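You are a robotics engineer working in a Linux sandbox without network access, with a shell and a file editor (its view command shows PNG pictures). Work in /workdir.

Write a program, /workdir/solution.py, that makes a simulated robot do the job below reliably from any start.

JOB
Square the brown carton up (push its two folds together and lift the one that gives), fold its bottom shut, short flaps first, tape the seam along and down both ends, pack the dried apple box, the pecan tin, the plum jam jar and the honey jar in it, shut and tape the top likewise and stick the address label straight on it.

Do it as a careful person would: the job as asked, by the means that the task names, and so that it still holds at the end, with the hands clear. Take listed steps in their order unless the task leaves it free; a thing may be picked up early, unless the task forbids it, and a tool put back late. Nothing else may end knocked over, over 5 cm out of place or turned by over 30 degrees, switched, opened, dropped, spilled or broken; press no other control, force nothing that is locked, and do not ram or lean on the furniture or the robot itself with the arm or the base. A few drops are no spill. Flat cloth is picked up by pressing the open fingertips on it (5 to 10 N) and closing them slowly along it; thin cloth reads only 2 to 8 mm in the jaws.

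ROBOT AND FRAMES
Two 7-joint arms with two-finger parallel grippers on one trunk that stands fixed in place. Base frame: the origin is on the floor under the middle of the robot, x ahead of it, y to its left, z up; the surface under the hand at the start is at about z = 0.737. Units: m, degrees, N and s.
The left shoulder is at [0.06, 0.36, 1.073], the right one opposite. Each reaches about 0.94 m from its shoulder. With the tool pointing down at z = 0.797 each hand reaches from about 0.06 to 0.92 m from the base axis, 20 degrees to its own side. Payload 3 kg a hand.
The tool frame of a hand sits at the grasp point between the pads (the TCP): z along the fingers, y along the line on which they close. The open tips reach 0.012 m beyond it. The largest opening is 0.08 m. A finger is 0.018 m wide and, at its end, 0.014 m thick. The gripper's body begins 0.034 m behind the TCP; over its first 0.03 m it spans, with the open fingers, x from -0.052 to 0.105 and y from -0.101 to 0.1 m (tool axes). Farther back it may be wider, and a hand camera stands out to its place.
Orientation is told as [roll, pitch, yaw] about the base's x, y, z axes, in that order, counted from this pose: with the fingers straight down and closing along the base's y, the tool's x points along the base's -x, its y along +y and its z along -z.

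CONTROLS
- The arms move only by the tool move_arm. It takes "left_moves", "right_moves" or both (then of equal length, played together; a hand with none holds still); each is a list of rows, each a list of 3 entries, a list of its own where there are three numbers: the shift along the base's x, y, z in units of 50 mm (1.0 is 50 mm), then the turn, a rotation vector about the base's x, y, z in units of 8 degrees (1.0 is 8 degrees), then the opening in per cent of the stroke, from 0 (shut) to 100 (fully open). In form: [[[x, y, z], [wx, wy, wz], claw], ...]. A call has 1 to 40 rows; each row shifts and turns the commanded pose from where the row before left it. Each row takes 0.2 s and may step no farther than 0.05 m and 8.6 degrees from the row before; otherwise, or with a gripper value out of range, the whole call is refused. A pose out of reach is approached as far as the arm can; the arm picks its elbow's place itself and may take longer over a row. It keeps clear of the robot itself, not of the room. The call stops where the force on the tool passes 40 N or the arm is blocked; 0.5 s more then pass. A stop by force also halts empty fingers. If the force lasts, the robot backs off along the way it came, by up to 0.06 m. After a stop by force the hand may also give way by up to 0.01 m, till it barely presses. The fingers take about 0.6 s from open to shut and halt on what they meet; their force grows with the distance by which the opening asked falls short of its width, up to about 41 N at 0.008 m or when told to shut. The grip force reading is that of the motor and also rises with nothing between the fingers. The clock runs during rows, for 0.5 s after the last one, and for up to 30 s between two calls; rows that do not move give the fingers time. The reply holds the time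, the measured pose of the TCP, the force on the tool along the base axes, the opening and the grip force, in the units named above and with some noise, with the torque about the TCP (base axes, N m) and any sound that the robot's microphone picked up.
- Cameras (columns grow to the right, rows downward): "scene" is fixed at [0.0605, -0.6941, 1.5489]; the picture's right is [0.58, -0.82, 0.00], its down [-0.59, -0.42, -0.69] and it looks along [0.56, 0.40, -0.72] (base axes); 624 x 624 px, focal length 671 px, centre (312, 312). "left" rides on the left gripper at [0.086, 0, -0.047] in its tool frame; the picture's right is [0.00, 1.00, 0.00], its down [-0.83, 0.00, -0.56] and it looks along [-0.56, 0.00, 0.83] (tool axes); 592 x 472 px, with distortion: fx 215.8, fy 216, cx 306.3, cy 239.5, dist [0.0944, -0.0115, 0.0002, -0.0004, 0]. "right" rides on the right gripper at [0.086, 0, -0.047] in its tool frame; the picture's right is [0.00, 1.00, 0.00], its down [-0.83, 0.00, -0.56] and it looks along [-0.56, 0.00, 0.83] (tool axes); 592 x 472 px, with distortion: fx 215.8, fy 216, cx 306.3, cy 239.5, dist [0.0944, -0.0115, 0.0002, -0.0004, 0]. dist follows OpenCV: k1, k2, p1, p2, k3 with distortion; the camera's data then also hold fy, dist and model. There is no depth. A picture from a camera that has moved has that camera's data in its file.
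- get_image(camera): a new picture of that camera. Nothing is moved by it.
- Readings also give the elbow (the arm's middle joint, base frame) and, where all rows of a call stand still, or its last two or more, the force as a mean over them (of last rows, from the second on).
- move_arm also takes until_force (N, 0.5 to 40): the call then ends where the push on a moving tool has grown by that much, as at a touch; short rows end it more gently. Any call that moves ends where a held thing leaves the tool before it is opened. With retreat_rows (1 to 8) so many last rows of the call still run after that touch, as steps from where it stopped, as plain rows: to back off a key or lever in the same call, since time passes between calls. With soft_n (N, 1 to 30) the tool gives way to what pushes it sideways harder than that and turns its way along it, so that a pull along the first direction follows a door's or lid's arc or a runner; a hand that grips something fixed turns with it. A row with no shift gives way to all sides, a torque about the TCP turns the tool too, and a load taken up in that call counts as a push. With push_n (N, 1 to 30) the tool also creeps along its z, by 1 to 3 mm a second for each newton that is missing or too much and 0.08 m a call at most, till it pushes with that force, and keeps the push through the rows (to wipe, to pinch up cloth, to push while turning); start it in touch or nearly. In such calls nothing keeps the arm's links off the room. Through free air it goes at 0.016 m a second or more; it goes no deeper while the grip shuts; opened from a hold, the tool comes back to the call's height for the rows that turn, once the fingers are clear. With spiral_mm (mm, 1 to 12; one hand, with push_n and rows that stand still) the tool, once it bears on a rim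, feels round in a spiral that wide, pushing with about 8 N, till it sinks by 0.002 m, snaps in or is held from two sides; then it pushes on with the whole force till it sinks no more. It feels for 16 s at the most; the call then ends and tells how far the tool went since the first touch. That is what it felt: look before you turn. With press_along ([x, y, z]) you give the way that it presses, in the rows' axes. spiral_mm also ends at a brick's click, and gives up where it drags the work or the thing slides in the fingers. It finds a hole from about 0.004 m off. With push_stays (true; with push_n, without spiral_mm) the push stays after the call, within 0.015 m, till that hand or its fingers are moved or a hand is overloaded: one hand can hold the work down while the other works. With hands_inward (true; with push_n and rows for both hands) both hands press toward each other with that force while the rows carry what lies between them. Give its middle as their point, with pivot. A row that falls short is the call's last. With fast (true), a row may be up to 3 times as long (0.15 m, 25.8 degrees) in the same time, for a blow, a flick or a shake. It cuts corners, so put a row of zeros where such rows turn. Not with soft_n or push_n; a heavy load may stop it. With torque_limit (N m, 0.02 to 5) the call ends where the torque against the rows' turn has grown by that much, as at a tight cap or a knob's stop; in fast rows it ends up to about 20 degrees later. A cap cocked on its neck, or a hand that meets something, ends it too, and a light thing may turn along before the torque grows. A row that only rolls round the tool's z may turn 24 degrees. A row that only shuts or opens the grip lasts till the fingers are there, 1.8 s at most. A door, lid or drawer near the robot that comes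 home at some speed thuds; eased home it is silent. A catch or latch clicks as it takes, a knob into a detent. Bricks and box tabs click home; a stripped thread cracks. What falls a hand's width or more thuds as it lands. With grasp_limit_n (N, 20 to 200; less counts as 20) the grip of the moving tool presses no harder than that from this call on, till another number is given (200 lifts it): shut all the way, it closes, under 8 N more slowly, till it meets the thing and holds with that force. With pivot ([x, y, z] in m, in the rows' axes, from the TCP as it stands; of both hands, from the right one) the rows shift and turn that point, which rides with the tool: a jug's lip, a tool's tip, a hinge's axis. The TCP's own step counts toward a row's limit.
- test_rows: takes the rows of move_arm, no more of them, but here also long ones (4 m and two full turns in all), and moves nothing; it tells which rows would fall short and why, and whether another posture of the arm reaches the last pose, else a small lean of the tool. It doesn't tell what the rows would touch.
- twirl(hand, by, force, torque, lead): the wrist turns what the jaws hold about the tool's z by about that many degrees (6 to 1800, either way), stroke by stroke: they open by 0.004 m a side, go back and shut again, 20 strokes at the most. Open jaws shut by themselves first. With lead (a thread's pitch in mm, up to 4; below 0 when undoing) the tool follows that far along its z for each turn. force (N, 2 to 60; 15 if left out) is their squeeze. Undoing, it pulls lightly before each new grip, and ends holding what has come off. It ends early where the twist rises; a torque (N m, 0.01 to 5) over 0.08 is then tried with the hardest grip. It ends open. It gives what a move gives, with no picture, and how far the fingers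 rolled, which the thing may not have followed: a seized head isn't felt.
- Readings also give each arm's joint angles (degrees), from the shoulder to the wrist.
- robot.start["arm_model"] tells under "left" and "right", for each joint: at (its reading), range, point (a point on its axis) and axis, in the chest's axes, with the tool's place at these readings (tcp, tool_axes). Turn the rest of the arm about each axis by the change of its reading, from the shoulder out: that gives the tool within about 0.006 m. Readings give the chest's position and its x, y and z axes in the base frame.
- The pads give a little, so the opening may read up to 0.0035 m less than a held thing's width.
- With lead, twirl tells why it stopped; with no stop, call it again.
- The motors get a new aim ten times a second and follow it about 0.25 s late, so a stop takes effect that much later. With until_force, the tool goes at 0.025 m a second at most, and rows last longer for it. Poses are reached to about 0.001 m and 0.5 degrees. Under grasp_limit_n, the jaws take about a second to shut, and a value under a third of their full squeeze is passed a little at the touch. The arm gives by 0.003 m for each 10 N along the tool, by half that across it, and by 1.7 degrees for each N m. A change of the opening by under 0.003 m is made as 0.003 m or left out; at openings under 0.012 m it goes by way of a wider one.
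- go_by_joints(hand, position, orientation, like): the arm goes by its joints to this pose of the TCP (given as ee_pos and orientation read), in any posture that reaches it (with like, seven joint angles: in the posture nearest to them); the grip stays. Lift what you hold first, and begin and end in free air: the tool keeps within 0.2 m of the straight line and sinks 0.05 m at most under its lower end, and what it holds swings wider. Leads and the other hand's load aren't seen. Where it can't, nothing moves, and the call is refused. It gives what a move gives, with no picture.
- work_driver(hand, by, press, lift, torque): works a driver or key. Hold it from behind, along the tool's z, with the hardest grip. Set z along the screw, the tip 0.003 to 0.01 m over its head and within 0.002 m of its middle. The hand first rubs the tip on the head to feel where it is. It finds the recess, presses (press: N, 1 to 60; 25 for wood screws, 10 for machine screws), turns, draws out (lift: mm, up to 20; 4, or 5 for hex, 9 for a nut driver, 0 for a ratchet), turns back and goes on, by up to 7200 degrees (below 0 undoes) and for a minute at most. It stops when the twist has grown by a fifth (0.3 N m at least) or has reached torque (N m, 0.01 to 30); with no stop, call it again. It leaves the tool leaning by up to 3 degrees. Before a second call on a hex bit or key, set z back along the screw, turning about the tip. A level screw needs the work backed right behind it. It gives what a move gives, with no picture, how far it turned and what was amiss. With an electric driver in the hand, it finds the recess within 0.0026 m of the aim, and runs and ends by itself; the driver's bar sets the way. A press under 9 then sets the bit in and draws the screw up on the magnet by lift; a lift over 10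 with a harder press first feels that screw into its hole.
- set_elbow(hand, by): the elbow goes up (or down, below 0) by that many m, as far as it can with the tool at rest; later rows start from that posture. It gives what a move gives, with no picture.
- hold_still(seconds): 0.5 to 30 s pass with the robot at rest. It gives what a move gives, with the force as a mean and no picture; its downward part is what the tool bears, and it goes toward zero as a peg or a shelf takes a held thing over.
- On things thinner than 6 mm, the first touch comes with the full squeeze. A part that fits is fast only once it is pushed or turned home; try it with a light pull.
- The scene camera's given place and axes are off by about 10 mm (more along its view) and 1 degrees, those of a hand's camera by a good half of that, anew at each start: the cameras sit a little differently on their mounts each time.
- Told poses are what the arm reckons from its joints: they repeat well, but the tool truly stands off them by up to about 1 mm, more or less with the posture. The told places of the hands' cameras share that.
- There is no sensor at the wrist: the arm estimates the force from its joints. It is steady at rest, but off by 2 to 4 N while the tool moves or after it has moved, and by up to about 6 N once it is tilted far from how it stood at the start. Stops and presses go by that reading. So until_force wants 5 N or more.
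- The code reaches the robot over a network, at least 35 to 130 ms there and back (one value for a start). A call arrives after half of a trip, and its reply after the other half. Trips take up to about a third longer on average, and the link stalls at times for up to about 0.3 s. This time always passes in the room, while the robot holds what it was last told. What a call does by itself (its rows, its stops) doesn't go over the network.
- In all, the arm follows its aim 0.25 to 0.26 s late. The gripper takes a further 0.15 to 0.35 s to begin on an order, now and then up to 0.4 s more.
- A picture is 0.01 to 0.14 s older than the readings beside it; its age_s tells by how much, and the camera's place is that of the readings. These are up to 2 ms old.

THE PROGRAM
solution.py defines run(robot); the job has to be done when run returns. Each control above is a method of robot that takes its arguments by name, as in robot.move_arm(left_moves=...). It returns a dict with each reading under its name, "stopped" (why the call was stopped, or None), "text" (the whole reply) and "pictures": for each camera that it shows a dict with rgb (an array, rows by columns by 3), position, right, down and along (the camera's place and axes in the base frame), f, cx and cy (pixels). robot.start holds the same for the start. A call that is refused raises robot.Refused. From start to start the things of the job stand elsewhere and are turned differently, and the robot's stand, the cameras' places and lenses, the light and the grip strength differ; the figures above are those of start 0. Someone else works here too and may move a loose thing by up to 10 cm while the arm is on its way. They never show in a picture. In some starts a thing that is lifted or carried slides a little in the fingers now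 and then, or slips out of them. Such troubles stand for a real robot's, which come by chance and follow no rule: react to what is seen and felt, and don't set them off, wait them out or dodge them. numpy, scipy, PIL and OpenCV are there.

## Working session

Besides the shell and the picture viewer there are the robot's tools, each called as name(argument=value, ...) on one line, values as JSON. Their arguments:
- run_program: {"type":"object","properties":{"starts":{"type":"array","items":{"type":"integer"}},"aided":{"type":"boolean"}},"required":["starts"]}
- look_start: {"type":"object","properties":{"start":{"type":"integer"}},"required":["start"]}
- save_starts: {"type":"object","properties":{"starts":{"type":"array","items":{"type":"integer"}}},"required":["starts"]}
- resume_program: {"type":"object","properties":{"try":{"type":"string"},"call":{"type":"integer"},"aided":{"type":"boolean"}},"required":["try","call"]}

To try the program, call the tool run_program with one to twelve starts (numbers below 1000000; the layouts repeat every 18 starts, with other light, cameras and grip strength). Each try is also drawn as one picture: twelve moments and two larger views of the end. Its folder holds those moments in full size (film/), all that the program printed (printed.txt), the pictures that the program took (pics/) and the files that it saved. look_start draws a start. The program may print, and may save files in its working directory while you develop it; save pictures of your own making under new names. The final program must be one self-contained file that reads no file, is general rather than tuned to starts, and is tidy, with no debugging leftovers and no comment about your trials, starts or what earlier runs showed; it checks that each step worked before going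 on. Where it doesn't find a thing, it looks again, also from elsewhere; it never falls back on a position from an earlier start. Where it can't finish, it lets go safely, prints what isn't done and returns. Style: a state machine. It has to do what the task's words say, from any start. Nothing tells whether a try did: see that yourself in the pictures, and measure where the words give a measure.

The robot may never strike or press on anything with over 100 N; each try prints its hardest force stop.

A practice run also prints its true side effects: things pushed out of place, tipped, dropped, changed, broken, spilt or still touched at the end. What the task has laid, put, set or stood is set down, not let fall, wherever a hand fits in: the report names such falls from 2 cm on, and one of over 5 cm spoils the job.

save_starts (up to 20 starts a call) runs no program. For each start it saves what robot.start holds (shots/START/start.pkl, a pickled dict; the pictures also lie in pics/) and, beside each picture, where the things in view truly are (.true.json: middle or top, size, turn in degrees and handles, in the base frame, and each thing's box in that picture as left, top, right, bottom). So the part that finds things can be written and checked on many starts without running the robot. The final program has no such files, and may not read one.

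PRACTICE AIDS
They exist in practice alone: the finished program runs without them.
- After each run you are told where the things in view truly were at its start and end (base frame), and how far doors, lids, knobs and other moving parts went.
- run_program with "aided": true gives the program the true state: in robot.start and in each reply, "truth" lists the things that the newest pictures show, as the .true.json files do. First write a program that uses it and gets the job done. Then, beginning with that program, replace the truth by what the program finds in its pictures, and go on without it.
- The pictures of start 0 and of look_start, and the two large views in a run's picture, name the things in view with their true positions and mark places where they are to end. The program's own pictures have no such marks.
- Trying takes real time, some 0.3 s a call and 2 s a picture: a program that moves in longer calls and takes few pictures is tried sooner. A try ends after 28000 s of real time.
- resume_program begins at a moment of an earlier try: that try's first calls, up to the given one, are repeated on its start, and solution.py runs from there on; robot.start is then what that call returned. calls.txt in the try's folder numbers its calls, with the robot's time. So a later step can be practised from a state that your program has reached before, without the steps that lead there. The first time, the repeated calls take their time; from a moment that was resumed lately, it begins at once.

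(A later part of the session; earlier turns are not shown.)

View /workdir/start0/pics/000_scene.png

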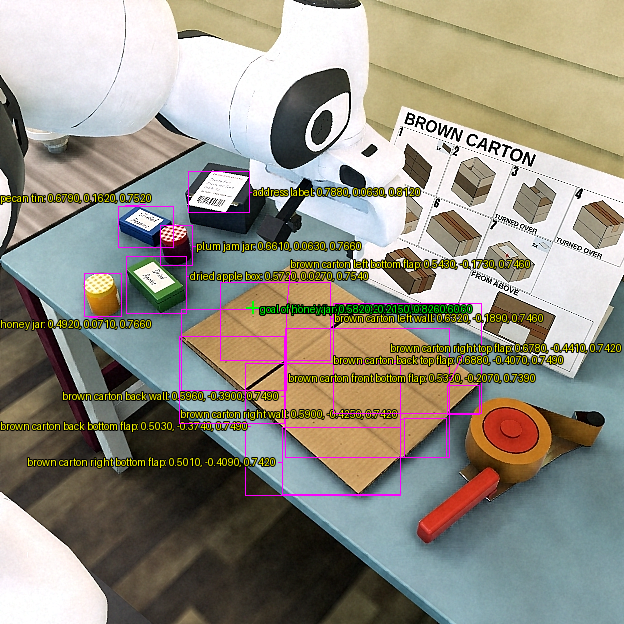

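run_program(starts=[0,7,15], aided=true)

```text
start 0: the program ran to its end; ended at 44 s after 22 calls; force stops 0; side effects: none; picture: runs/046_start0/film.png
truly, at the start (base frame, m): brown carton middle [0.626, -0.223, 0.739], turned -100.0 degrees; dried apple box middle [0.572, 0.027, 0.754], turned -103.0 degrees; brown carton inside top [0.582, -0.215, 0.826], turned -100.0 degrees; pecan tin middle [0.679, 0.162, 0.752], turned -87.0 degrees; plum jam jar middle [0.661, 0.063, 0.766], turned 106.0 degrees; honey jar middle [0.492, 0.071, 0.766], turned 81.0 degrees; address label middle [0.788, 0.063, 0.812], turned -72.0 degrees; brown carton back wall middle [0.596, -0.39, 0.749], turned to 178.0 degrees (shut 90.0, open 0.0); brown carton back bottom flap middle [0.503, -0.374, 0.749], turned to 0.0 degrees (shut 90.0, open 0.0); brown carton right wall middle [0.59, -0.425, 0.742], turned to 2.0 degrees (shut 90.0, open 0.0); brown carton right bottom flap middle [0.501, -0.409, 0.742], turned to -0.0 degrees (shut 90.0, open 0.0); brown carton back top flap middle [0.688, -0.407, 0.749], turned to 0.0 degrees (shut 90.0, open 0.0); brown carton front bottom flap middle [0.533, -0.207, 0.739], turned to 0.0 degrees (shut 90.0, open 0.0); brown carton left wall middle [0.632, -0.189, 0.746], turned to 2.0 degrees (shut 90.0, open 0.0); brown carton right top flap middle [0.678, -0.441, 0.742], turned to -0.0 degrees (shut 90.0, open 0.0); brown carton left bottom flap middle [0.543, -0.173, 0.746], turned to 0.0 degrees (shut 90.0, open 0.0)
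truly, at the end (base frame, m): dried apple box middle [0.572, 0.027, 0.754], turned -103.0 degrees; brown carton inside top [0.582, -0.215, 0.826], turned -100.0 degrees; pecan tin middle [0.679, 0.162, 0.752], turned -87.0 degrees; plum jam jar middle [0.661, 0.063, 0.766], turned 106.0 degrees; honey jar middle [0.492, 0.071, 0.766], turned 81.0 degrees; address label middle [0.788, 0.063, 0.812], turned -72.0 degrees; red tape gun middle [0.584, -0.607, 0.766], turned -16.0 degrees; brown carton right bottom flap middle [0.501, -0.409, 0.742], turned to -0.0 degrees (shut 90.0, open 0.0); brown carton right wall middle [0.59, -0.425, 0.742], turned to 2.0 degrees (shut 90.0, open 0.0); brown carton back bottom flap middle [0.503, -0.374, 0.749], turned to 0.0 degrees (shut 90.0, open 0.0); brown carton back wall middle [0.596, -0.39, 0.749], turned to 178.0 degrees (shut 90.0, open 0.0); brown carton back top flap middle [0.688, -0.407, 0.749], turned to 0.0 degrees (shut 90.0, open 0.0)
truly, parts that move: brown carton back wall turns from 90 (shut) to 0 (open) degrees: 178 at the start, 178 to 178 on the way, 178 at the end; brown carton back bottom flap turns from 90 (shut) to 0 (open) degrees: 0 at the start, 0 to 0 on the way, 0 at the end; brown carton right wall turns from 90 (shut) to 0 (open) degrees: 2 at the start, 2 to 2 on the way, 2 at the end; brown carton right bottom flap turns from 90 (shut) to 0 (open) degrees: -0 at the start, -0 to -0 on the way, -0 at the end; brown carton back top flap turns from 90 (shut) to 0 (open) degrees: 0 at the start, 0 to 0 on the way, 0 at the end; brown carton front bottom flap turns from 90 (shut) to 0 (open) degrees: 0 at the start, 0 to 0 on the way, 0 at the end; brown carton left wall turns from 90 (shut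) to 0 (open) degrees: 2 at the start, 2 to 2 on the way, 2 at the end; brown carton right top flap turns from 90 (shut) to 0 (open) degrees: -0 at the start, -0 to -0 on the way, -0 at the end

start 7: the program ran to its end; ended at 177 s after 94 calls; force stops 0; side effects: none; picture: runs/046_start7/film.png
truly, at the start (base frame, m): brown carton middle [0.65, -0.17, 0.747], turned -122.0 degrees; dried apple box middle [0.461, 0.055, 0.762], turned -97.0 degrees; brown carton inside top [0.612, -0.146, 0.833], turned -122.0 degrees; pecan tin middle [0.513, 0.206, 0.76], turned 119.0 degrees; plum jam jar middle [0.414, 0.244, 0.773], turned 98.0 degrees; honey jar middle [0.452, -0.095, 0.773], turned -88.0 degrees; address label middle [0.697, 0.105, 0.82], turned -69.0 degrees; brown carton back wall middle [0.561, -0.314, 0.757], turned to 178.0 degrees (shut 90.0, open 0.0); brown carton right wall middle [0.542, -0.344, 0.75], turned to 2.0 degrees (shut 90.0, open 0.0); brown carton back bottom flap middle [0.481, -0.265, 0.757], turned to 0.0 degrees (shut 90.0, open 0.0); brown carton right bottom flap middle [0.466, -0.297, 0.75], turned to -0.0 degrees (shut 90.0, open 0.0); brown carton back top flap middle [0.641, -0.364, 0.757], turned to 0.0 degrees (shut 90.0, open 0.0); brown carton right top flap middle [0.619, -0.392, 0.75], turned to -0.0 degrees (shut 90.0, open 0.0); label feeder middle [0.722, 0.114, 0.782], turned -69.0 degrees; brown carton front bottom flap middle [0.571, -0.121, 0.747], turned to 0.0 degrees (shut 90.0, open 0.0); brown carton left wall middle [0.669, -0.14, 0.754], turned to 2.0 degrees (shut 90.0, open 0.0)
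truly, at the end (base frame, m): brown carton middle [0.527, -0.171, 0.747], turned -102.0 degrees; dried apple box middle [0.42, 0.079, 0.762], turned -97.0 degrees; brown carton inside top [0.483, -0.161, 0.833], turned -102.0 degrees; pecan tin middle [0.513, 0.206, 0.76], turned 119.0 degrees; plum jam jar middle [0.414, 0.244, 0.773], turned 98.0 degrees; address label middle [0.697, 0.105, 0.82], turned -69.0 degrees; brown carton back wall middle [0.493, -0.331, 0.797], turned to 164.3 degrees (shut 90.0, open 0.0); brown carton right wall middle [0.485, -0.369, 0.77], turned to 15.7 degrees (shut 90.0, open 0.0); brown carton back top flap middle [0.585, -0.35, 0.797], turned to 0.0 degrees (shut 90.0, open 0.0); brown carton back bottom flap middle [0.401, -0.311, 0.797], turned to 0.0 degrees (shut 90.0, open 0.0); brown carton right top flap middle [0.573, -0.387, 0.77], turned to -0.0 degrees (shut 90.0, open 0.0); brown carton right bottom flap middle [0.397, -0.35, 0.77], turned to -0.0 degrees (shut 90.0, open 0.0); red tape gun middle [0.637, -0.544, 0.774], turned 23.0 degrees; brown carton front top flap middle [0.619, -0.19, 0.747], turned to 0.0 degrees (shut 90.0, open 0.0); brown carton front bottom flap middle [0.435, -0.151, 0.747], turned to 0.0 degrees (shut 90.0, open 0.0); brown carton left wall middle [0.535, -0.133, 0.774], turned to 15.7 degrees (shut 90.0, open 0.0)
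truly, parts that move: brown carton back wall turns from 90 (shut) to 0 (open) degrees: 178 at the start, 107.3 to 178 on the way, 164.3 at the end; brown carton right wall turns from 90 (shut) to 0 (open) degrees: 2 at the start, 2 to 72.7 on the way, 15.7 at the end; brown carton back bottom flap turns from 90 (shut) to 0 (open) degrees: 0 at the start, 0 to 0 on the way, 0 at the end; brown carton right bottom flap turns from 90 (shut) to 0 (open) degrees: -0 at the start, -0 to -0 on the way, -0 at the end; brown carton back top flap turns from 90 (shut) to 0 (open) degrees: 0 at the start, 0 to 0 on the way, 0 at the end; brown carton right top flap turns from 90 (shut) to 0 (open) degrees: -0 at the start, -0 to -0 on the way, -0 at the end; brown carton front bottom flap turns from 90 (shut) to 0 (open) degrees: 0 at the start, 0 to 0 on the way, 0 at the end; brown carton left wall turns from 90 (shut) to 0 (open) degrees: 2 at the start, 2 to 72.7 on the way, 15.7 at the end

start 15: the program ran to its end; ended at 44 s after 22 calls; force stops 0; side effects: none; picture: runs/046_start15/film.png
truly, at the start (base frame, m): brown carton middle [0.733, -0.28, 0.743], turned -114.0 degrees; dried apple box middle [0.571, 0.111, 0.758], turned -20.0 degrees; brown carton inside top [0.692, -0.261, 0.829], turned -114.0 degrees; pecan tin middle [0.714, 0.053, 0.756], turned -134.0 degrees; plum jam jar middle [0.881, -0.159, 0.769], turned -37.0 degrees; honey jar middle [0.576, -0.004, 0.769], turned -103.0 degrees; address label middle [0.837, 0.005, 0.816], turned -79.0 degrees; brown carton back bottom flap middle [0.577, -0.396, 0.752], turned to 0.0 degrees (shut 90.0, open 0.0); brown carton right bottom flap middle [0.566, -0.429, 0.746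], turned to -0.0 degrees (shut 90.0, open 0.0); brown carton back wall middle [0.662, -0.434, 0.752], turned to 178.0 degrees (shut 90.0, open 0.0); brown carton right wall middle [0.648, -0.467, 0.746], turned to 2.0 degrees (shut 90.0, open 0.0); brown carton front bottom flap middle [0.647, -0.241, 0.743], turned to 0.0 degrees (shut 90.0, open 0.0); brown carton left bottom flap middle [0.665, -0.21, 0.75], turned to 0.0 degrees (shut 90.0, open 0.0); brown carton back top flap middle [0.748, -0.473, 0.752], turned to 0.0 degrees (shut 90.0, open 0.0); label feeder middle [0.862, 0.01, 0.778], turned -79.0 degrees; brown carton left wall middle [0.747, -0.248, 0.75], turned to 2.0 degrees (shut 90.0, open 0.0)
truly, at the end (base frame, m): brown carton middle [0.733, -0.28, 0.743], turned -114.0 degrees; dried apple box middle [0.571, 0.111, 0.758], turned -20.0 degrees; brown carton inside top [0.692, -0.261, 0.829], turned -114.0 degrees; pecan tin middle [0.714, 0.053, 0.756], turned -134.0 degrees; plum jam jar middle [0.881, -0.159, 0.769], turned -37.0 degrees; honey jar middle [0.576, -0.004, 0.769], turned -103.0 degrees; address label middle [0.837, 0.005, 0.816], turned -79.0 degrees; brown carton front bottom flap middle [0.647, -0.241, 0.743], turned to 0.0 degrees (shut 90.0, open 0.0); brown carton back bottom flap middle [0.577, -0.396, 0.752], turned to 0.0 degrees (shut 90.0, open 0.0); brown carton left bottom flap middle [0.665, -0.21, 0.75], turned to 0.0 degrees (shut 90.0, open 0.0); brown carton right bottom flap middle [0.566, -0.429, 0.746], turned to -0.0 degrees (shut 90.0, open 0.0); brown carton back wall middle [0.662, -0.434, 0.752], turned to 178.0 degrees (shut 90.0, open 0.0); brown carton left wall middle [0.747, -0.248, 0.75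], turned to 2.0 degrees (shut 90.0, open 0.0); brown carton right wall middle [0.648, -0.467, 0.746], turned to 2.0 degrees (shut 90.0, open 0.0); brown carton front top flap middle [0.818, -0.318, 0.743], turned to 0.0 degrees (shut 90.0, open 0.0); brown carton back top flap middle [0.748, -0.473, 0.752], turned to 0.0 degrees (shut 90.0, open 0.0)
truly, parts that move: brown carton back bottom flap turns from 90 (shut) to 0 (open) degrees: 0 at the start, 0 to 0 on the way, 0 at the end; brown carton right bottom flap turns from 90 (shut) to 0 (open) degrees: -0 at the start, -0 to -0 on the way, -0 at the end; brown carton back wall turns from 90 (shut) to 0 (open) degrees: 178 at the start, 178 to 178 on the way, 178 at the end; brown carton right wall turns from 90 (shut) to 0 (open) degrees: 2 at the start, 2 to 2 on the way, 2 at the end; brown carton front bottom flap turns from 90 (shut) to 0 (open) degrees: 0 at the start, 0 to 0 on the way, 0 at the end; brown carton left bottom flap turns from 90 (shut) to 0 (open) degrees: 0 at the start, 0 to 0 on the way, 0 at the end; brown carton back top flap turns from 90 (shut) to 0 (open) degrees: 0 at the start, 0 to 0 on the way, 0 at the end; brown carton left wall turns from 90 (shut) to 0 (open) degrees: 2 at the start, 2 to 2 on the way, 2 at the end
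```

```bash
cd /workdir && cat runs/046_start0/log.txt | cut -c1-260; echo; tail -5 runs/046_start15/log.txt | cut -c1-260; echo; sed -n '20,400p' runs/046_start7/log.txt | cut -c1-240
```

```text
== survey @0 t0 real0
#1 >overview L 561,80,1128 F-1,0,1 w80 | R 561,-420,1128 F-0,0,-2 w80  c626,-223,739 y-100 t0 
#2 pic left
#3 pic right
#4 >park L 370,500,1100 F-0,-0,-1 w80  c626,-223,739 y-100 t0 
#5 >look R 584,-399,1069 F-2,0,0 w80 lw2 c626,-223,739 y-100 t0 
#6 pic right
#7 >look R 435,-299,1038 F1,-0,-2 w80 lw2 c626,-223,739 y-100 t0 
#8 pic right
#9 >look R 584,-198,1069 F-0,-2,-1 w80 lw2 c626,-223,739 y-100 t0 
#10 pic right
#11 >park R 390,-640,1100 F2,1,-2 w80  c626,-223,739 y-100 t0 
#12 >look L 625,-88,1078 F-2,-0,0 w80 lw2 c626,-223,739 y-100 t0 
#13 pic left
#14 >look L 479,-110,1055 F0,0,1 w80 lw2 c626,-223,739 y-100 t0 
#15 pic left
#16 >look L 495,-170,1097 F1,-0,0 w80 lw2 c626,-223,739 y-100 t0 
#17 pic left
   see leaflet 0.805,-0.434,-0.057 trust 0.76 shape0 
   see tape gun 0.620,-0.610,343.696 trust 0.85 shape0 err -1,-3 -0.3
   see address label 0.787,0.066,18.026 trust 0.79 shape0 err -1,3 0.0
   see dried apple box 0.571,0.026,76.488 trust 0.88 shape0 err -1,-1 -0.5
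   see pecan tin 0.678,0.161,93.530 trust 0.85 shape0 err -1,-1 0.5
   see plum jam jar 0.661,0.063,1.541 trust 0.87 shape0 err -0,0 0.0
   see honey jar 0.490,0.071,2.932 trust 0.91 shape0 err -2,0 0.0
#18 >park L 370,501,1100 F-0,-0,1 w80   
#19 park L 370,500,1100 F-1,-0,1 w80   
#20 >feel_table R 480,-740,781 F-3,-1,-2 w0   
#21 feel_table R 479,-740,764 F1,-1,-2 w0   
#22 feel_table R 480,-740,749 F-1,3,3 w0 e14   
TROUBLE survey the right hand found nothing to press on
END survey t44 real34

#20 >feel_table R 540,-280,784 F1,-2,1 w0 lw2  
#21 feel_table R 540,-280,766 F1,-0,1 w0 lw2  
#22 feel_table R 540,-280,760 F0,-0,3 w0 e6 lw2  
TROUBLE survey the right hand found nothing to press on
END survey t44 real33

   see tape gun 0.668,-0.523,23.168 trust 0.80 shape0 err 2,-2 0.2
   see address label 0.699,0.105,21.358 trust 0.94 shape0 err 2,0 0.4
   see dried apple box 0.462,0.055,82.565 trust 0.91 shape0 err 1,-0 -0.4
   see pecan tin 0.514,0.206,118.733 trust 0.71 shape0 err 1,0 -0.3
   see plum jam jar 0.415,0.246,0.517 trust 0.66 shape0 err 1,2 0.0
   see honey jar 0.452,-0.095,1.345 trust 1.00 shape0 err 0,0 0.0
#18 >park L 369,500,1100 F-1,0,-0 w80   
#19 park L 370,500,1100 F0,0,1 w80   
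#20 >feel_table R 761,-340,788 F1,1,0 w0 lw2  
#21 feel_table R 760,-340,770 F1,0,-1 w0 lw2  
#22 feel_table R 760,-340,758 F-0,-1,5 w0 e13 lw2  
#23 lift R 760,-340,834 F1,-2,-2 w0 e3 lw2  
   table seen 0.3 felt 0.5
   see leaflet 0.838,-0.294,-0.476 trust 0.81 shape0 err 1,-1 -0.5
   see tape gun 0.668,-0.523,23.169 trust 0.80 shape0 err 2,-2 0.2
   see address label 0.699,0.105,21.353 trust 0.94 shape0 err 2,0 0.4
   see dried apple box 0.462,0.055,82.563 trust 0.91 shape0 err 1,-0 -0.4
   see pecan tin 0.514,0.206,118.732 trust 0.71 shape0 err 1,0 -0.3
   see plum jam jar 0.415,0.246,0.466 trust 0.66 shape0 err 1,2 0.0
   see honey jar 0.452,-0.095,1.340 trust 1.00 shape0 err 0,0 0.0
== lay_out @23 t47 real36
#24 >look L 525,-126,1056 F1,-0,0 w80 | R 525,-360,1057 F1,1,-2 w80 lw2  
#25 pic left
#26 pic right
   see carton 0.608,-0.242,-121.988 [] trust 0.90 err 2,-0 | lw2
#27 >look L 487,117,1081 F0,0,2 w80   
#28 pic left
   see dried apple box 0.461,0.053,82.354 trust 0.95 shape0 err 0,-2 -0.6
   see pecan tin 0.515,0.206,119.171 trust 0.90 shape0 err 2,0 0.2
   see plum jam jar 0.416,0.245,-0.381 trust 0.67 shape0 err 2,1 0.0
   see honey jar 0.453,-0.097,0.339 trust 0.97 shape0 err 1,-2 0.0
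#29 >park R 390,-640,1100 F1,-0,-3 w80   
#30 >take L 452,-97,870 F0,0,2 w80 lw2  
#31 pic left
   see honey jar 0.454,-0.095,-2.162 trust 0.94 shape0 err 2,0 0.0
#32 >take L 454,-94,852 F-0,1,-0 w70 lw2 c650,-170,747 y-122 t0 
#33 take L 454,-94,792 F-0,-0,0 w70 lw2 c650,-170,747 y-122 t0 
#34 take L 454,-94,792 F-0,-0,1 w50 lw2 c650,-170,747 y-122 t0 
#35 lift L 453,-95,821 F0,-0,-2 w50 lw2 c650,-170,747 y-122 t0 
#36 >put L 561,81,817 F-0,-0,-0 w50 lw2 c650,-170,747 y-122 t0 
#37 put L 560,79,792 F0,-1,0 w50 lw2 c650,-170,747 y-122 t0 
#38 release L 560,79,792 F0,-1,1 w70 lw2 c650,-170,747 y-122 t0 
#39 lift L 560,79,862 F-0,0,0 w70 lw2 c650,-170,747 y-122 t0 
#40 >take L 460,34,851 F1,-1,1 w80 lw2 c650,-170,747 y-122 t0 
#41 pic left
   see dried apple box 0.462,0.055,82.616 trust 0.94 shape0 err 1,-0 -0.4
#42 >take L 459,34,831 F-0,-0,1 w70 lw2 c650,-170,747 y-122 t0 
#43 take L 459,35,772 F0,0,2 w70 lw2 c650,-170,747 y-122 t0 
#44 take L 459,35,772 F0,0,2 w51 lw2 c650,-170,747 y-122 t0 
#45 lift L 459,36,802 F-0,-0,-0 w51 lw2 c650,-170,747 y-122 t0 
#46 >put L 417,60,797 F1,-0,0 w51 lw2 c650,-170,747 y-122 t0 
#47 put L 418,59,772 F-2,2,6 w51 lw2 c650,-170,747 y-122 t0 
#48 release L 417,60,771 F0,1,2 w70 lw2 c650,-170,747 y-122 t0 
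#49 lift L 418,60,841 F1,0,-0 w70 lw2 c650,-170,747 y-122 t0 
#50 >look L 500,156,1081 F0,-1,2 w80  c650,-170,747 y-122 t0 
#51 pic left
   see dried apple box 0.421,0.077,82.290 trust 1.00 shape0 err 1,-2 -0.7
   see pecan tin 0.515,0.206,118.322 trust 0.89 shape0 err 2,0 -0.7
   see plum jam jar 0.450,-0.294,-0.092 trust 0.40 shape0 err 36,-538 0.0
#52 >look L 551,114,1076 F0,-1,1 w80 lw2 c650,-170,747 y-122 t0 
#53 pic left
   see plum jam jar 0.415,0.245,1.021 trust 0.70 shape0 err 1,1 0.0
   see honey jar 0.561,0.079,0.045 trust 0.97 shape0 err 2,-1 0.0
#54 >park L 369,500,1100 F-0,-0,-0 w80  c650,-170,747 y-122 t0 
#55 >slide R 617,-230,812 F1,-0,-2 w80 lw2 c650,-170,747 y-122 t0 
#56 slide R 616,-230,773 F1,-2,0 w80 lw2 c650,-170,747 y-122 t0 
#57 slide R 616,-230,770 F-4,-1,12 w80 lw2 c651,-170,747 y-122 t0 
#58 slide R 511,-208,770 F6,-2,11 w80 e4 lw2 c536,-141,747 y-102 t0 
#59 lift R 507,-208,824 F1,-0,-2 w80 e8 lw2 c535,-141,747 y-102 t0 
== lay_out @59 t117 real93
#60 >look L 426,-105,1056 F-0,0,0 w80 | R 426,-340,1057 F0,-2,-1 w80 lw2 c535,-141,747 y-102 t0 
#61 pic left
#62 pic right
   see carton 0.519,-0.224,-102.347 [] trust 0.79 err 2,0 | lw2
#63 >look L 499,155,1080 F0,-1,0 w80 lw2  
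#64 pic left
   see dried apple box 0.421,0.077,82.389 trust 0.99 shape0 err 1,-2 -0.6
   see pecan tin 0.515,0.206,119.340 trust 0.90 shape0 err 2,0 0.3
   see plum jam jar 0.414,0.247,-0.314 trust 0.52 shape0 err -0,3 0.0
#65 >park R 390,-641,1100 F1,0,-2 w80 lw2 c535,-141,747 y-102 t0 
#66 >look L 551,115,1076 F-0,0,1 w80 lw2 c535,-141,747 y-102 t0 
#67 pic left
   see plum jam jar 0.415,0.245,0.109 trust 0.67 shape0 err 1,1 0.0
   see honey jar 0.561,0.079,-0.063 trust 0.98 shape0 err 2,-1 0.0
#68 >take L 560,79,872 F0,0,0 w80 lw2 c535,-141,747 y-102 t0 
#69 pic left
   see honey jar 0.559,0.080,0.851 trust 0.94 shape0 err 0,0 0.0
#70 >take L 560,80,851 F-1,0,1 w70 lw2 c535,-141,747 y-102 t0 
#71 take L 559,80,791 F0,1,0 w70 lw2 c535,-141,747 y-102 t0 
#72 take L 559,80,791 F-0,1,1 w50 lw2 c535,-141,747 y-102 t0 
#73 lift L 559,80,821 F-1,-0,-1 w50 lw2 c535,-141,747 y-102 t0 
#74 >put L 620,220,818 F0,1,-1 w50 lw2 c535,-141,747 y-102 t0 
#75 put L 619,219,791 F1,1,-1 w50 lw2 c535,-141,747 y-102 t0 
#76 release L 619,220,791 F1,2,1 w70 lw2 c535,-141,747 y-102 t0 
#77 lift L 619,220,862 F0,1,2 w70 lw2 c535,-141,747 y-102 t0 
#78 >look L 512,183,1079 F0,-0,2 w80 lw2 c535,-141,747 y-102 t0 
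#79 pic left
   see dried apple box 0.420,0.078,82.225 trust 0.96 shape0 err 0,-1 -0.8
   see pecan tin 0.514,0.206,119.138 trust 0.95 shape0 err 1,0 0.1
   see plum jam jar 0.415,0.245,0.462 trust 0.72 shape0 err 1,1 0.0
   see honey jar 0.622,0.220,-0.108 trust 1.00 shape0 err 2,0 0.0
== square @79 t153 real122
#80 >look L 437,-107,1056 F0,-0,-1 w80 | R 436,-342,1056 F1,-0,-1 w80 lw2 c535,-141,747 y-102 t0 
#81 pic left
#82 pic right
   see carton 0.519,-0.224,-102.344 [2.1] trust 0.78 err 2,0 | lw2
#83 >approach L 566,-7,820 F2,0,1 w40 | R 471,-441,821 F0,0,-1 w40 lw2  
#84 open_tube L 566,-9,760 F-1,1,0 w40 | R 471,-442,762 F0,-0,0 w40 lw2  
#85 open_tube R 476,-420,761 F-2,-13,1 w40 e4 lw2  
#86 open_tube R 477,-413,781 F-1,-20,0 w40 e4 lw8  
#87 open_tube R 480,-398,841 F0,-11,3 w40 e5 lw29  
#88 open_tube L 560,-37,760 F2,12,-2 w40 | R 477,-415,868 F-0,-9,5 w40 lw40  
#89 open_tube L 554,-65,761 F1,13,-1 w40 | R 475,-423,889 F1,-10,7 w40 M-0.2,0.4,-0.3 lw51  
#90 open_tube L 549,-84,761 F1,12,-1 w40 | R 476,-419,906 F1,-10,10 w40 lw61  
#91 open_tube L 551,-82,761 F3,18,-1 w40 M-1.1,0.1,-0.2 | R 483,-390,920 F-2,-15,14 w40 lw72  
#92 open_tube L 552,-62,763 F-0,1,1 w40 e9 lw65  
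#93 >look L 516,-37,1072 F0,1,-0 w80 lw15  
#94 pic left
   see carton 0.512,-0.253,-102.120 [15.7] trust 0.67 err 2,-2 yaw -0.1 | 
TROUBLE square the fold did not come up
END square t177 real146
```

```bash
cd /workdir && cat exp/e1.py; cat runs/010_start0/log.txt | cut -c1-220 | tail -30; cat exp/e3.py; cat runs/014_start0/log.txt | cut -c1-220 | tail -30
```

```text
def run(robot):
    b=Bot(robot); b.verbose=True
    c=V(*b.T['brown carton']['centre']); z0=c[2]-0.002
    yaw=-100.3; u=V(cosd(yaw),sind(yaw),0); f=np.cross(Z,u)   # u: to the right, f: forward
    o=V(c[0],c[1],z0)
    hinge=o+u*(0.12-0.012)+Z*0.004
    def pose(th,comp,lean,sh):
        r=cosd(th)*u+sind(th)*Z; t=sind(th)*u-cosd(th)*Z
        n=cosd(lean)*u+sind(lean)*Z; zt=sind(lean)*u-cosd(lean)*Z
        P=hinge+(0.17-comp)*r+sh*u
        out=max(0.004*(t@n),0.004*n[2])
        return (P+n*(0.009+out)-zt*0.003,tool(zt,n))
    def stop(lean,sh):
        n=-cosd(lean)*u+sind(lean)*Z; zt=-sind(lean)*u-cosd(lean)*Z
        corner=hinge-u*(0.24-sh)+Z*(-0.002+0.016*max(0,-sind(lean)))
        return (corner+n*0.009-zt*0.012,tool(zt,n))
    p,R=pose(2,-0.02,15,0); pl,Rl=stop(-3,0)
    b.path(left=(pl+Z*0.1,Rl),right=(p+Z*0.1,R),claw=50)
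    b.path(left=(pl,Rl),right=(p,R),step=0.02)
    b.path(right=pose(2,0.011,15,0),step=0.003); b.pic()
    b.path(right=[pose(6,0.013,15,0),pose(10,0.015,15,0)],step=0.005)
    b.path(right=[pose(20,0.005,15,0),pose(30,0.002,20,0)],step=0.01)
    for th,ll,sh in ((40,-5,0.03),(50,-10,0.06),(60,-17,0.08),(70,-17,0.08),(75,-17,0.08)):
        b.path(right=pose(th,0.001,35,sh),left=stop(ll,sh),step=0.01)
    b.pic(); b.pic('left')
    b.path(left=stop(-17,0.04),step=0.005)
    b.move('left',b.pos('left')+Z*0.1);b.move('left',pl-u*0.2+Z*0.2); b.pic()
    for th in (80,90,100,110,120,130):
        b.path(right=pose(th,0.002,35,0.08),step=0.01,tag=str(th))
    b.pic()
    for th in (120,110,100,90,80):
        b.path(right=pose(th,0.0,35,0.08),step=0.01,tag=str(th))
    b.move('right',b.pos('right')+u*0.05,step=0.004);b.pic()
    b.still(5); b.pic()
#4 pic scene  lw=2 rw=2 carton:[0.63, -0.206, 0.74] y-100 t0
#5  R 576,-492,772 o0,15,80 F-1.3,-18.7,-2.7 w40.0 e5/0  lw=8 rw=8 carton:[0.63, -0.202, 0.739] y-101 t0
#6  R 581,-477,833 o-0,20,80 F-2.7,-11.2,0.6 w40.0 e5/0  lw=30 rw=30 carton:[0.629, -0.206, 0.739] y-100 t0
#7  L 646,-113,752 o-0,-5,-100 F1.0,10.6,-0.4 w40.0 e0/0 | R 576,-493,859 o0,35,80 F-0.5,-10.6,1.3 w40.0 e1/0  lw=40 rw=40 carton:[0.622, -0.241, 0.74] y-100 t0
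#8  L 641,-141,752 o0,-10,-100 F2.9,9.6,-1.2 w40.0 e0/0 | R 576,-502,880 o-0,35,80 F-2.6,-7.6,4.1 w40.0 e1/0  lw=50 rw=50 carton:[0.617, -0.27, 0.74] y-100 t1
#9  L 638,-161,752 o0,-17,-100 F2.2,11.1,-0.5 w40.0 e1/0 | R 577,-498,897 o0,35,80 F-1.2,-8.4,7.4 w40.0 e1/0  lw=61 rw=61 carton:[0.613, -0.291, 0.741] y-100 t1
#10  L 638,-160,753 o0,-18,-100 F3.0,10.6,-0.4 w40.0 e1/1 | R 580,-473,910 o-0,35,80 F-0.4,-10.0,6.7 w40.0 e1/0  lw=71 rw=71 carton:[0.613, -0.292, 0.742] y-100 t1
#11  L 639,-157,753 o-0,-18,-100 F3.8,18.1,-0.7 w40.0 e3/1 | R 583,-460,915 o0,35,80 F-3.8,-13.1,12.6 w40.0 e2/0  lw=77 rw=77 carton:[0.613, -0.297, 0.741] y-100 t1
#12 pic scene  lw=77 rw=77 carton:[0.613, -0.297, 0.741] y-100 t1
#13 pic left  lw=77 rw=77 carton:[0.613, -0.297, 0.741] y-100 t1
#14  L 639,-128,754 o0,-16,-101 F-0.2,-0.7,-0.6 w40.0 e9/1  lw=77 rw=77 carton:[0.611, -0.296, 0.739] y-100 t0
#15  L 640,-128,852 o0,-16,-100 F-0.9,-1.0,0.1 w40.0 e2/0  lw=77 rw=77 carton:[0.611, -0.296, 0.739] y-100 t0
#16  L 686,113,952 o0,-16,-101 F-0.6,0.9,-1.8 w40.0 e1/0  rw=77 carton:[0.611, -0.296, 0.739] y-100 t0
#17 pic scene  rw=77 carton:[0.611, -0.296, 0.739] y-100 t0
#18 80 R 586,-444,918 o0,35,80 F-1.7,-7.0,19.0 w39.8 e2/0  rw=81 carton:[0.612, -0.296, 0.739] y-100 t0
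#19 90 R 591,-413,920 o0,35,80 F1.3,-2.7,5.0 w40.0 e3/0  rw=92 carton:[0.612, -0.295, 0.739] y-100 t0
#20 100 R 594,-390,906 o-0,35,79 F-2.3,-3.3,-2.2 w40.0 e10/0  lw=25 rw=25 carton:[0.628, -0.206, 0.739] y-101 t0
#21 110 R 601,-361,909 o-0,35,80 F-0.3,-1.4,-2.0 w40.0 e1/0  lw=25 rw=25 carton:[0.628, -0.206, 0.739] y-101 t0
#22 120 R 606,-334,896 o-0,35,80 F-1.2,-1.6,-0.4 w40.0 e1/0  lw=25 rw=25 carton:[0.628, -0.206, 0.739] y-101 t0
#23 130 R 610,-310,879 o0,35,80 F-0.5,-4.1,0.0 w40.0 e1/0  lw=25 rw=25 carton:[0.628, -0.206, 0.739] y-101 t0
#24 pic scene  lw=25 rw=25 carton:[0.628, -0.206, 0.739] y-101 t0
#25 120 R 606,-334,898 o-0,35,80 F1.2,0.9,-2.5 w40.0 e1/0  lw=25 rw=25 carton:[0.628, -0.206, 0.739] y-101 t0
#26 110 R 601,-359,910 o-0,35,80 F-0.5,0.2,-2.0 w40.0 e1/0  lw=25 rw=25 carton:[0.628, -0.206, 0.739] y-101 t0
#27 100 R 596,-387,918 o-0,35,80 F-1.0,-1.0,-0.9 w40.0 e0/0  lw=25 rw=25 carton:[0.628, -0.206, 0.739] y-101 t0
#28 90 R 591,-416,920 o0,35,80 F-0.5,3.0,-1.3 w40.0 e0/0  lw=25 rw=25 carton:[0.628, -0.206, 0.739] y-101 t0
#29 80 R 586,-445,918 o-0,35,80 F-1.2,0.8,-3.7 w40.0 e0/0  rw=25 carton:[0.628, -0.206, 0.739] y-101 t0
#30  R 576,-494,918 o-0,35,80 F-0.4,1.1,-0.9 w40.0 e1/0  lw=25 rw=25 carton:[0.628, -0.206, 0.739] y-101 t0
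#31 pic scene  lw=25 rw=25 carton:[0.628, -0.206, 0.739] y-101 t0
#32 still   lw=25 rw=25 carton:[0.628, -0.206, 0.739] y-101 t0
#33 pic scene  lw=25 rw=25 carton:[0.628, -0.206, 0.739] y-101 t0
def run(robot):
    b=Bot(robot); b.verbose=True
    yaw=-100.3; u=V(cosd(yaw),sind(yaw),0); f=np.cross(Z,u)
    o=V(0.611,-0.296,0.737)
    R=tool(-Z*cosd(15)+u*sind(15),-u)
    def top(th,comp):
        return (o-u*0.085+0.17*(cosd(th)*u+sind(th)*Z)+Z*(0.008+0.014-comp),R)
    b.path(left=top(77,-0.06))
    b.path(left=top(77,-0.005),step=0.02)
    b.path(left=[top(77,0.001)]*5,push_n=15,push_stays=True,press_along=[0,0,-1])
    b.move('right',b.pos('right')+u*0.03+Z*0.02,step=0.02)
    b.path(left=[top(th,0.001) for th in (80,85,90)],step=0.01,push_n=15,push_stays=True,press_along=[0,0,-1])
    b.move('right',o+u*0.15-f*0.2+Z*0.25,rpy2R([0,0,20]))
    b.pic('right')
    b.path(left=[top(th,0.001) for th in (95,100,105,110,115)],step=0.01,push_n=10,push_stays=True,press_along=[0,0,-1])
    for mx in (160,):
        b.path(left=[top(th,0.001) for th in np.linspace(120,mx,6)],step=0.015,tag=str(mx))
        b.still(2,'left')
        for a in (150,140,130,120,110,100,90):
            if a<mx: b.path(left=[top(a+5,-0.002),top(a,-0.003)],step=0.015,tag=str(a))
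        b.path(left=top(90,-0.03))
        b.pic('right')
    b.still(20); b.pic()
#1  L 620,-249,985 o0,-15,-100 F-1.1,0.2,-0.1 w40.0 e1/0  lw=77 rw=77 carton:[0.611, -0.295, 0.739] y-100 t0
#2  L 619,-251,929 o-0,-15,-100 F-0.5,-1.4,-0.4 w40.0 e1/0  lw=77 rw=77 carton:[0.612, -0.295, 0.739] y-100 t0
#3  L 620,-251,925 o0,-16,-100 F-0.5,-3.5,15.9 w40.0 e2/1  lw=77 rw=77 carton:[0.611, -0.295, 0.739] y-100 t0
#4  R 578,-484,930 o0,34,80 F0.0,1.1,-2.2 w40.0 e6/0  lw=77 rw=77 carton:[0.611, -0.295, 0.739] y-100 t0
#5  L 626,-212,929 o0,-15,-100 F-3.6,-1.5,15.4 w40.0 e1/0  lw=90 rw=90 carton:[0.612, -0.295, 0.739] y-100 t0
#6  R 388,-407,986 o0,0,20 F0.5,1.2,-0.9 w40.0 e1/0  lw=90 rw=90 carton:[0.612, -0.295, 0.739] y-100 t0
#7 pic right  lw=90 carton:[0.612, -0.295, 0.739] y-100 t0
#8  L 639,-140,912 o-0,-15,-100 F-1.5,-0.2,4.1 w39.8 e2/0  lw=116 carton:[0.612, -0.295, 0.739] y-100 t0
#9 160 L 655,-55,815 o-0,-15,-100 F0.7,-1.4,4.0 w39.8 e1/0  bbf=-1 lbf=3 ltf=1 lw=135 carton:[0.61, -0.291, 0.807] y-100 t34
#10 still L 655,-55,814 o-0,-15,-100 F-0.6,-0.3,4.6 w40.0  bbf=-1 lbf=3 ltf=1 lw=135 carton:[0.611, -0.291, 0.807] y-100 t34
#11 150 L 652,-68,846 o0,-15,-100 F-0.8,-0.8,-0.7 w40.0 e1/0  bbf=-1 lbf=1 ltf=1 lw=133 rw=133 carton:[0.605, -0.305, 0.776] y-101 t18
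#12 140 L 649,-84,871 o0,-15,-100 F-1.3,-1.4,0.1 w40.0 e1/0  bbf=-1 lbf=1 ltf=1 lw=133 rw=133 carton:[0.603, -0.311, 0.752] y-101 t6
#13 130 L 646,-105,892 o-0,-15,-100 F-0.7,-0.8,-0.2 w40.0 e0/0  bbf=-1 lbf=1 ltf=1 lw=128 rw=128 carton:[0.602, -0.311, 0.74] y-102 t0
#14 120 L 642,-128,909 o0,-15,-100 F-0.9,-0.4,0.1 w40.0 e1/0  bbf=-1 lbf=1 ltf=1 lw=118 rw=118 carton:[0.602, -0.311, 0.739] y-102 t0
#15 110 L 636,-156,922 o0,-15,-100 F-1.2,0.4,1.2 w40.0 e1/0  bbf=-1 lbf=1 ltf=1 lw=107 rw=107 carton:[0.602, -0.311, 0.739] y-102 t0
#16 100 L 632,-183,930 o0,-15,-100 F-1.3,-0.2,0.2 w40.0 e1/0  bbf=-1 lbf=1 ltf=1 lw=91 rw=91 carton:[0.602, -0.311, 0.739] y-102 t0
#17 90 L 626,-212,932 o-0,-15,-100 F0.2,0.3,0.0 w40.0 e1/0  bbf=-1 lbf=1 ltf=1 lw=88 carton:[0.602, -0.311, 0.739] y-102 t0
#18  L 626,-212,959 o-0,-15,-100 F-0.2,-1.3,-0.5 w40.0 e0/0  bbf=-1 lbf=1 ltf=1 lw=88 rw=88 carton:[0.602, -0.311, 0.739] y-102 t0
#19 pic right  bbf=-1 lbf=1 ltf=1 lw=88 rw=88 carton:[0.602, -0.311, 0.739] y-102 t0
#20 still   bbf=-1 lbf=1 ltf=1 lw=88 rw=88 carton:[0.602, -0.311, 0.739] y-102 t0
#21 pic scene  bbf=-1 lbf=1 ltf=1 lw=88 rw=88 carton:[0.602, -0.311, 0.739] y-102 t0
```

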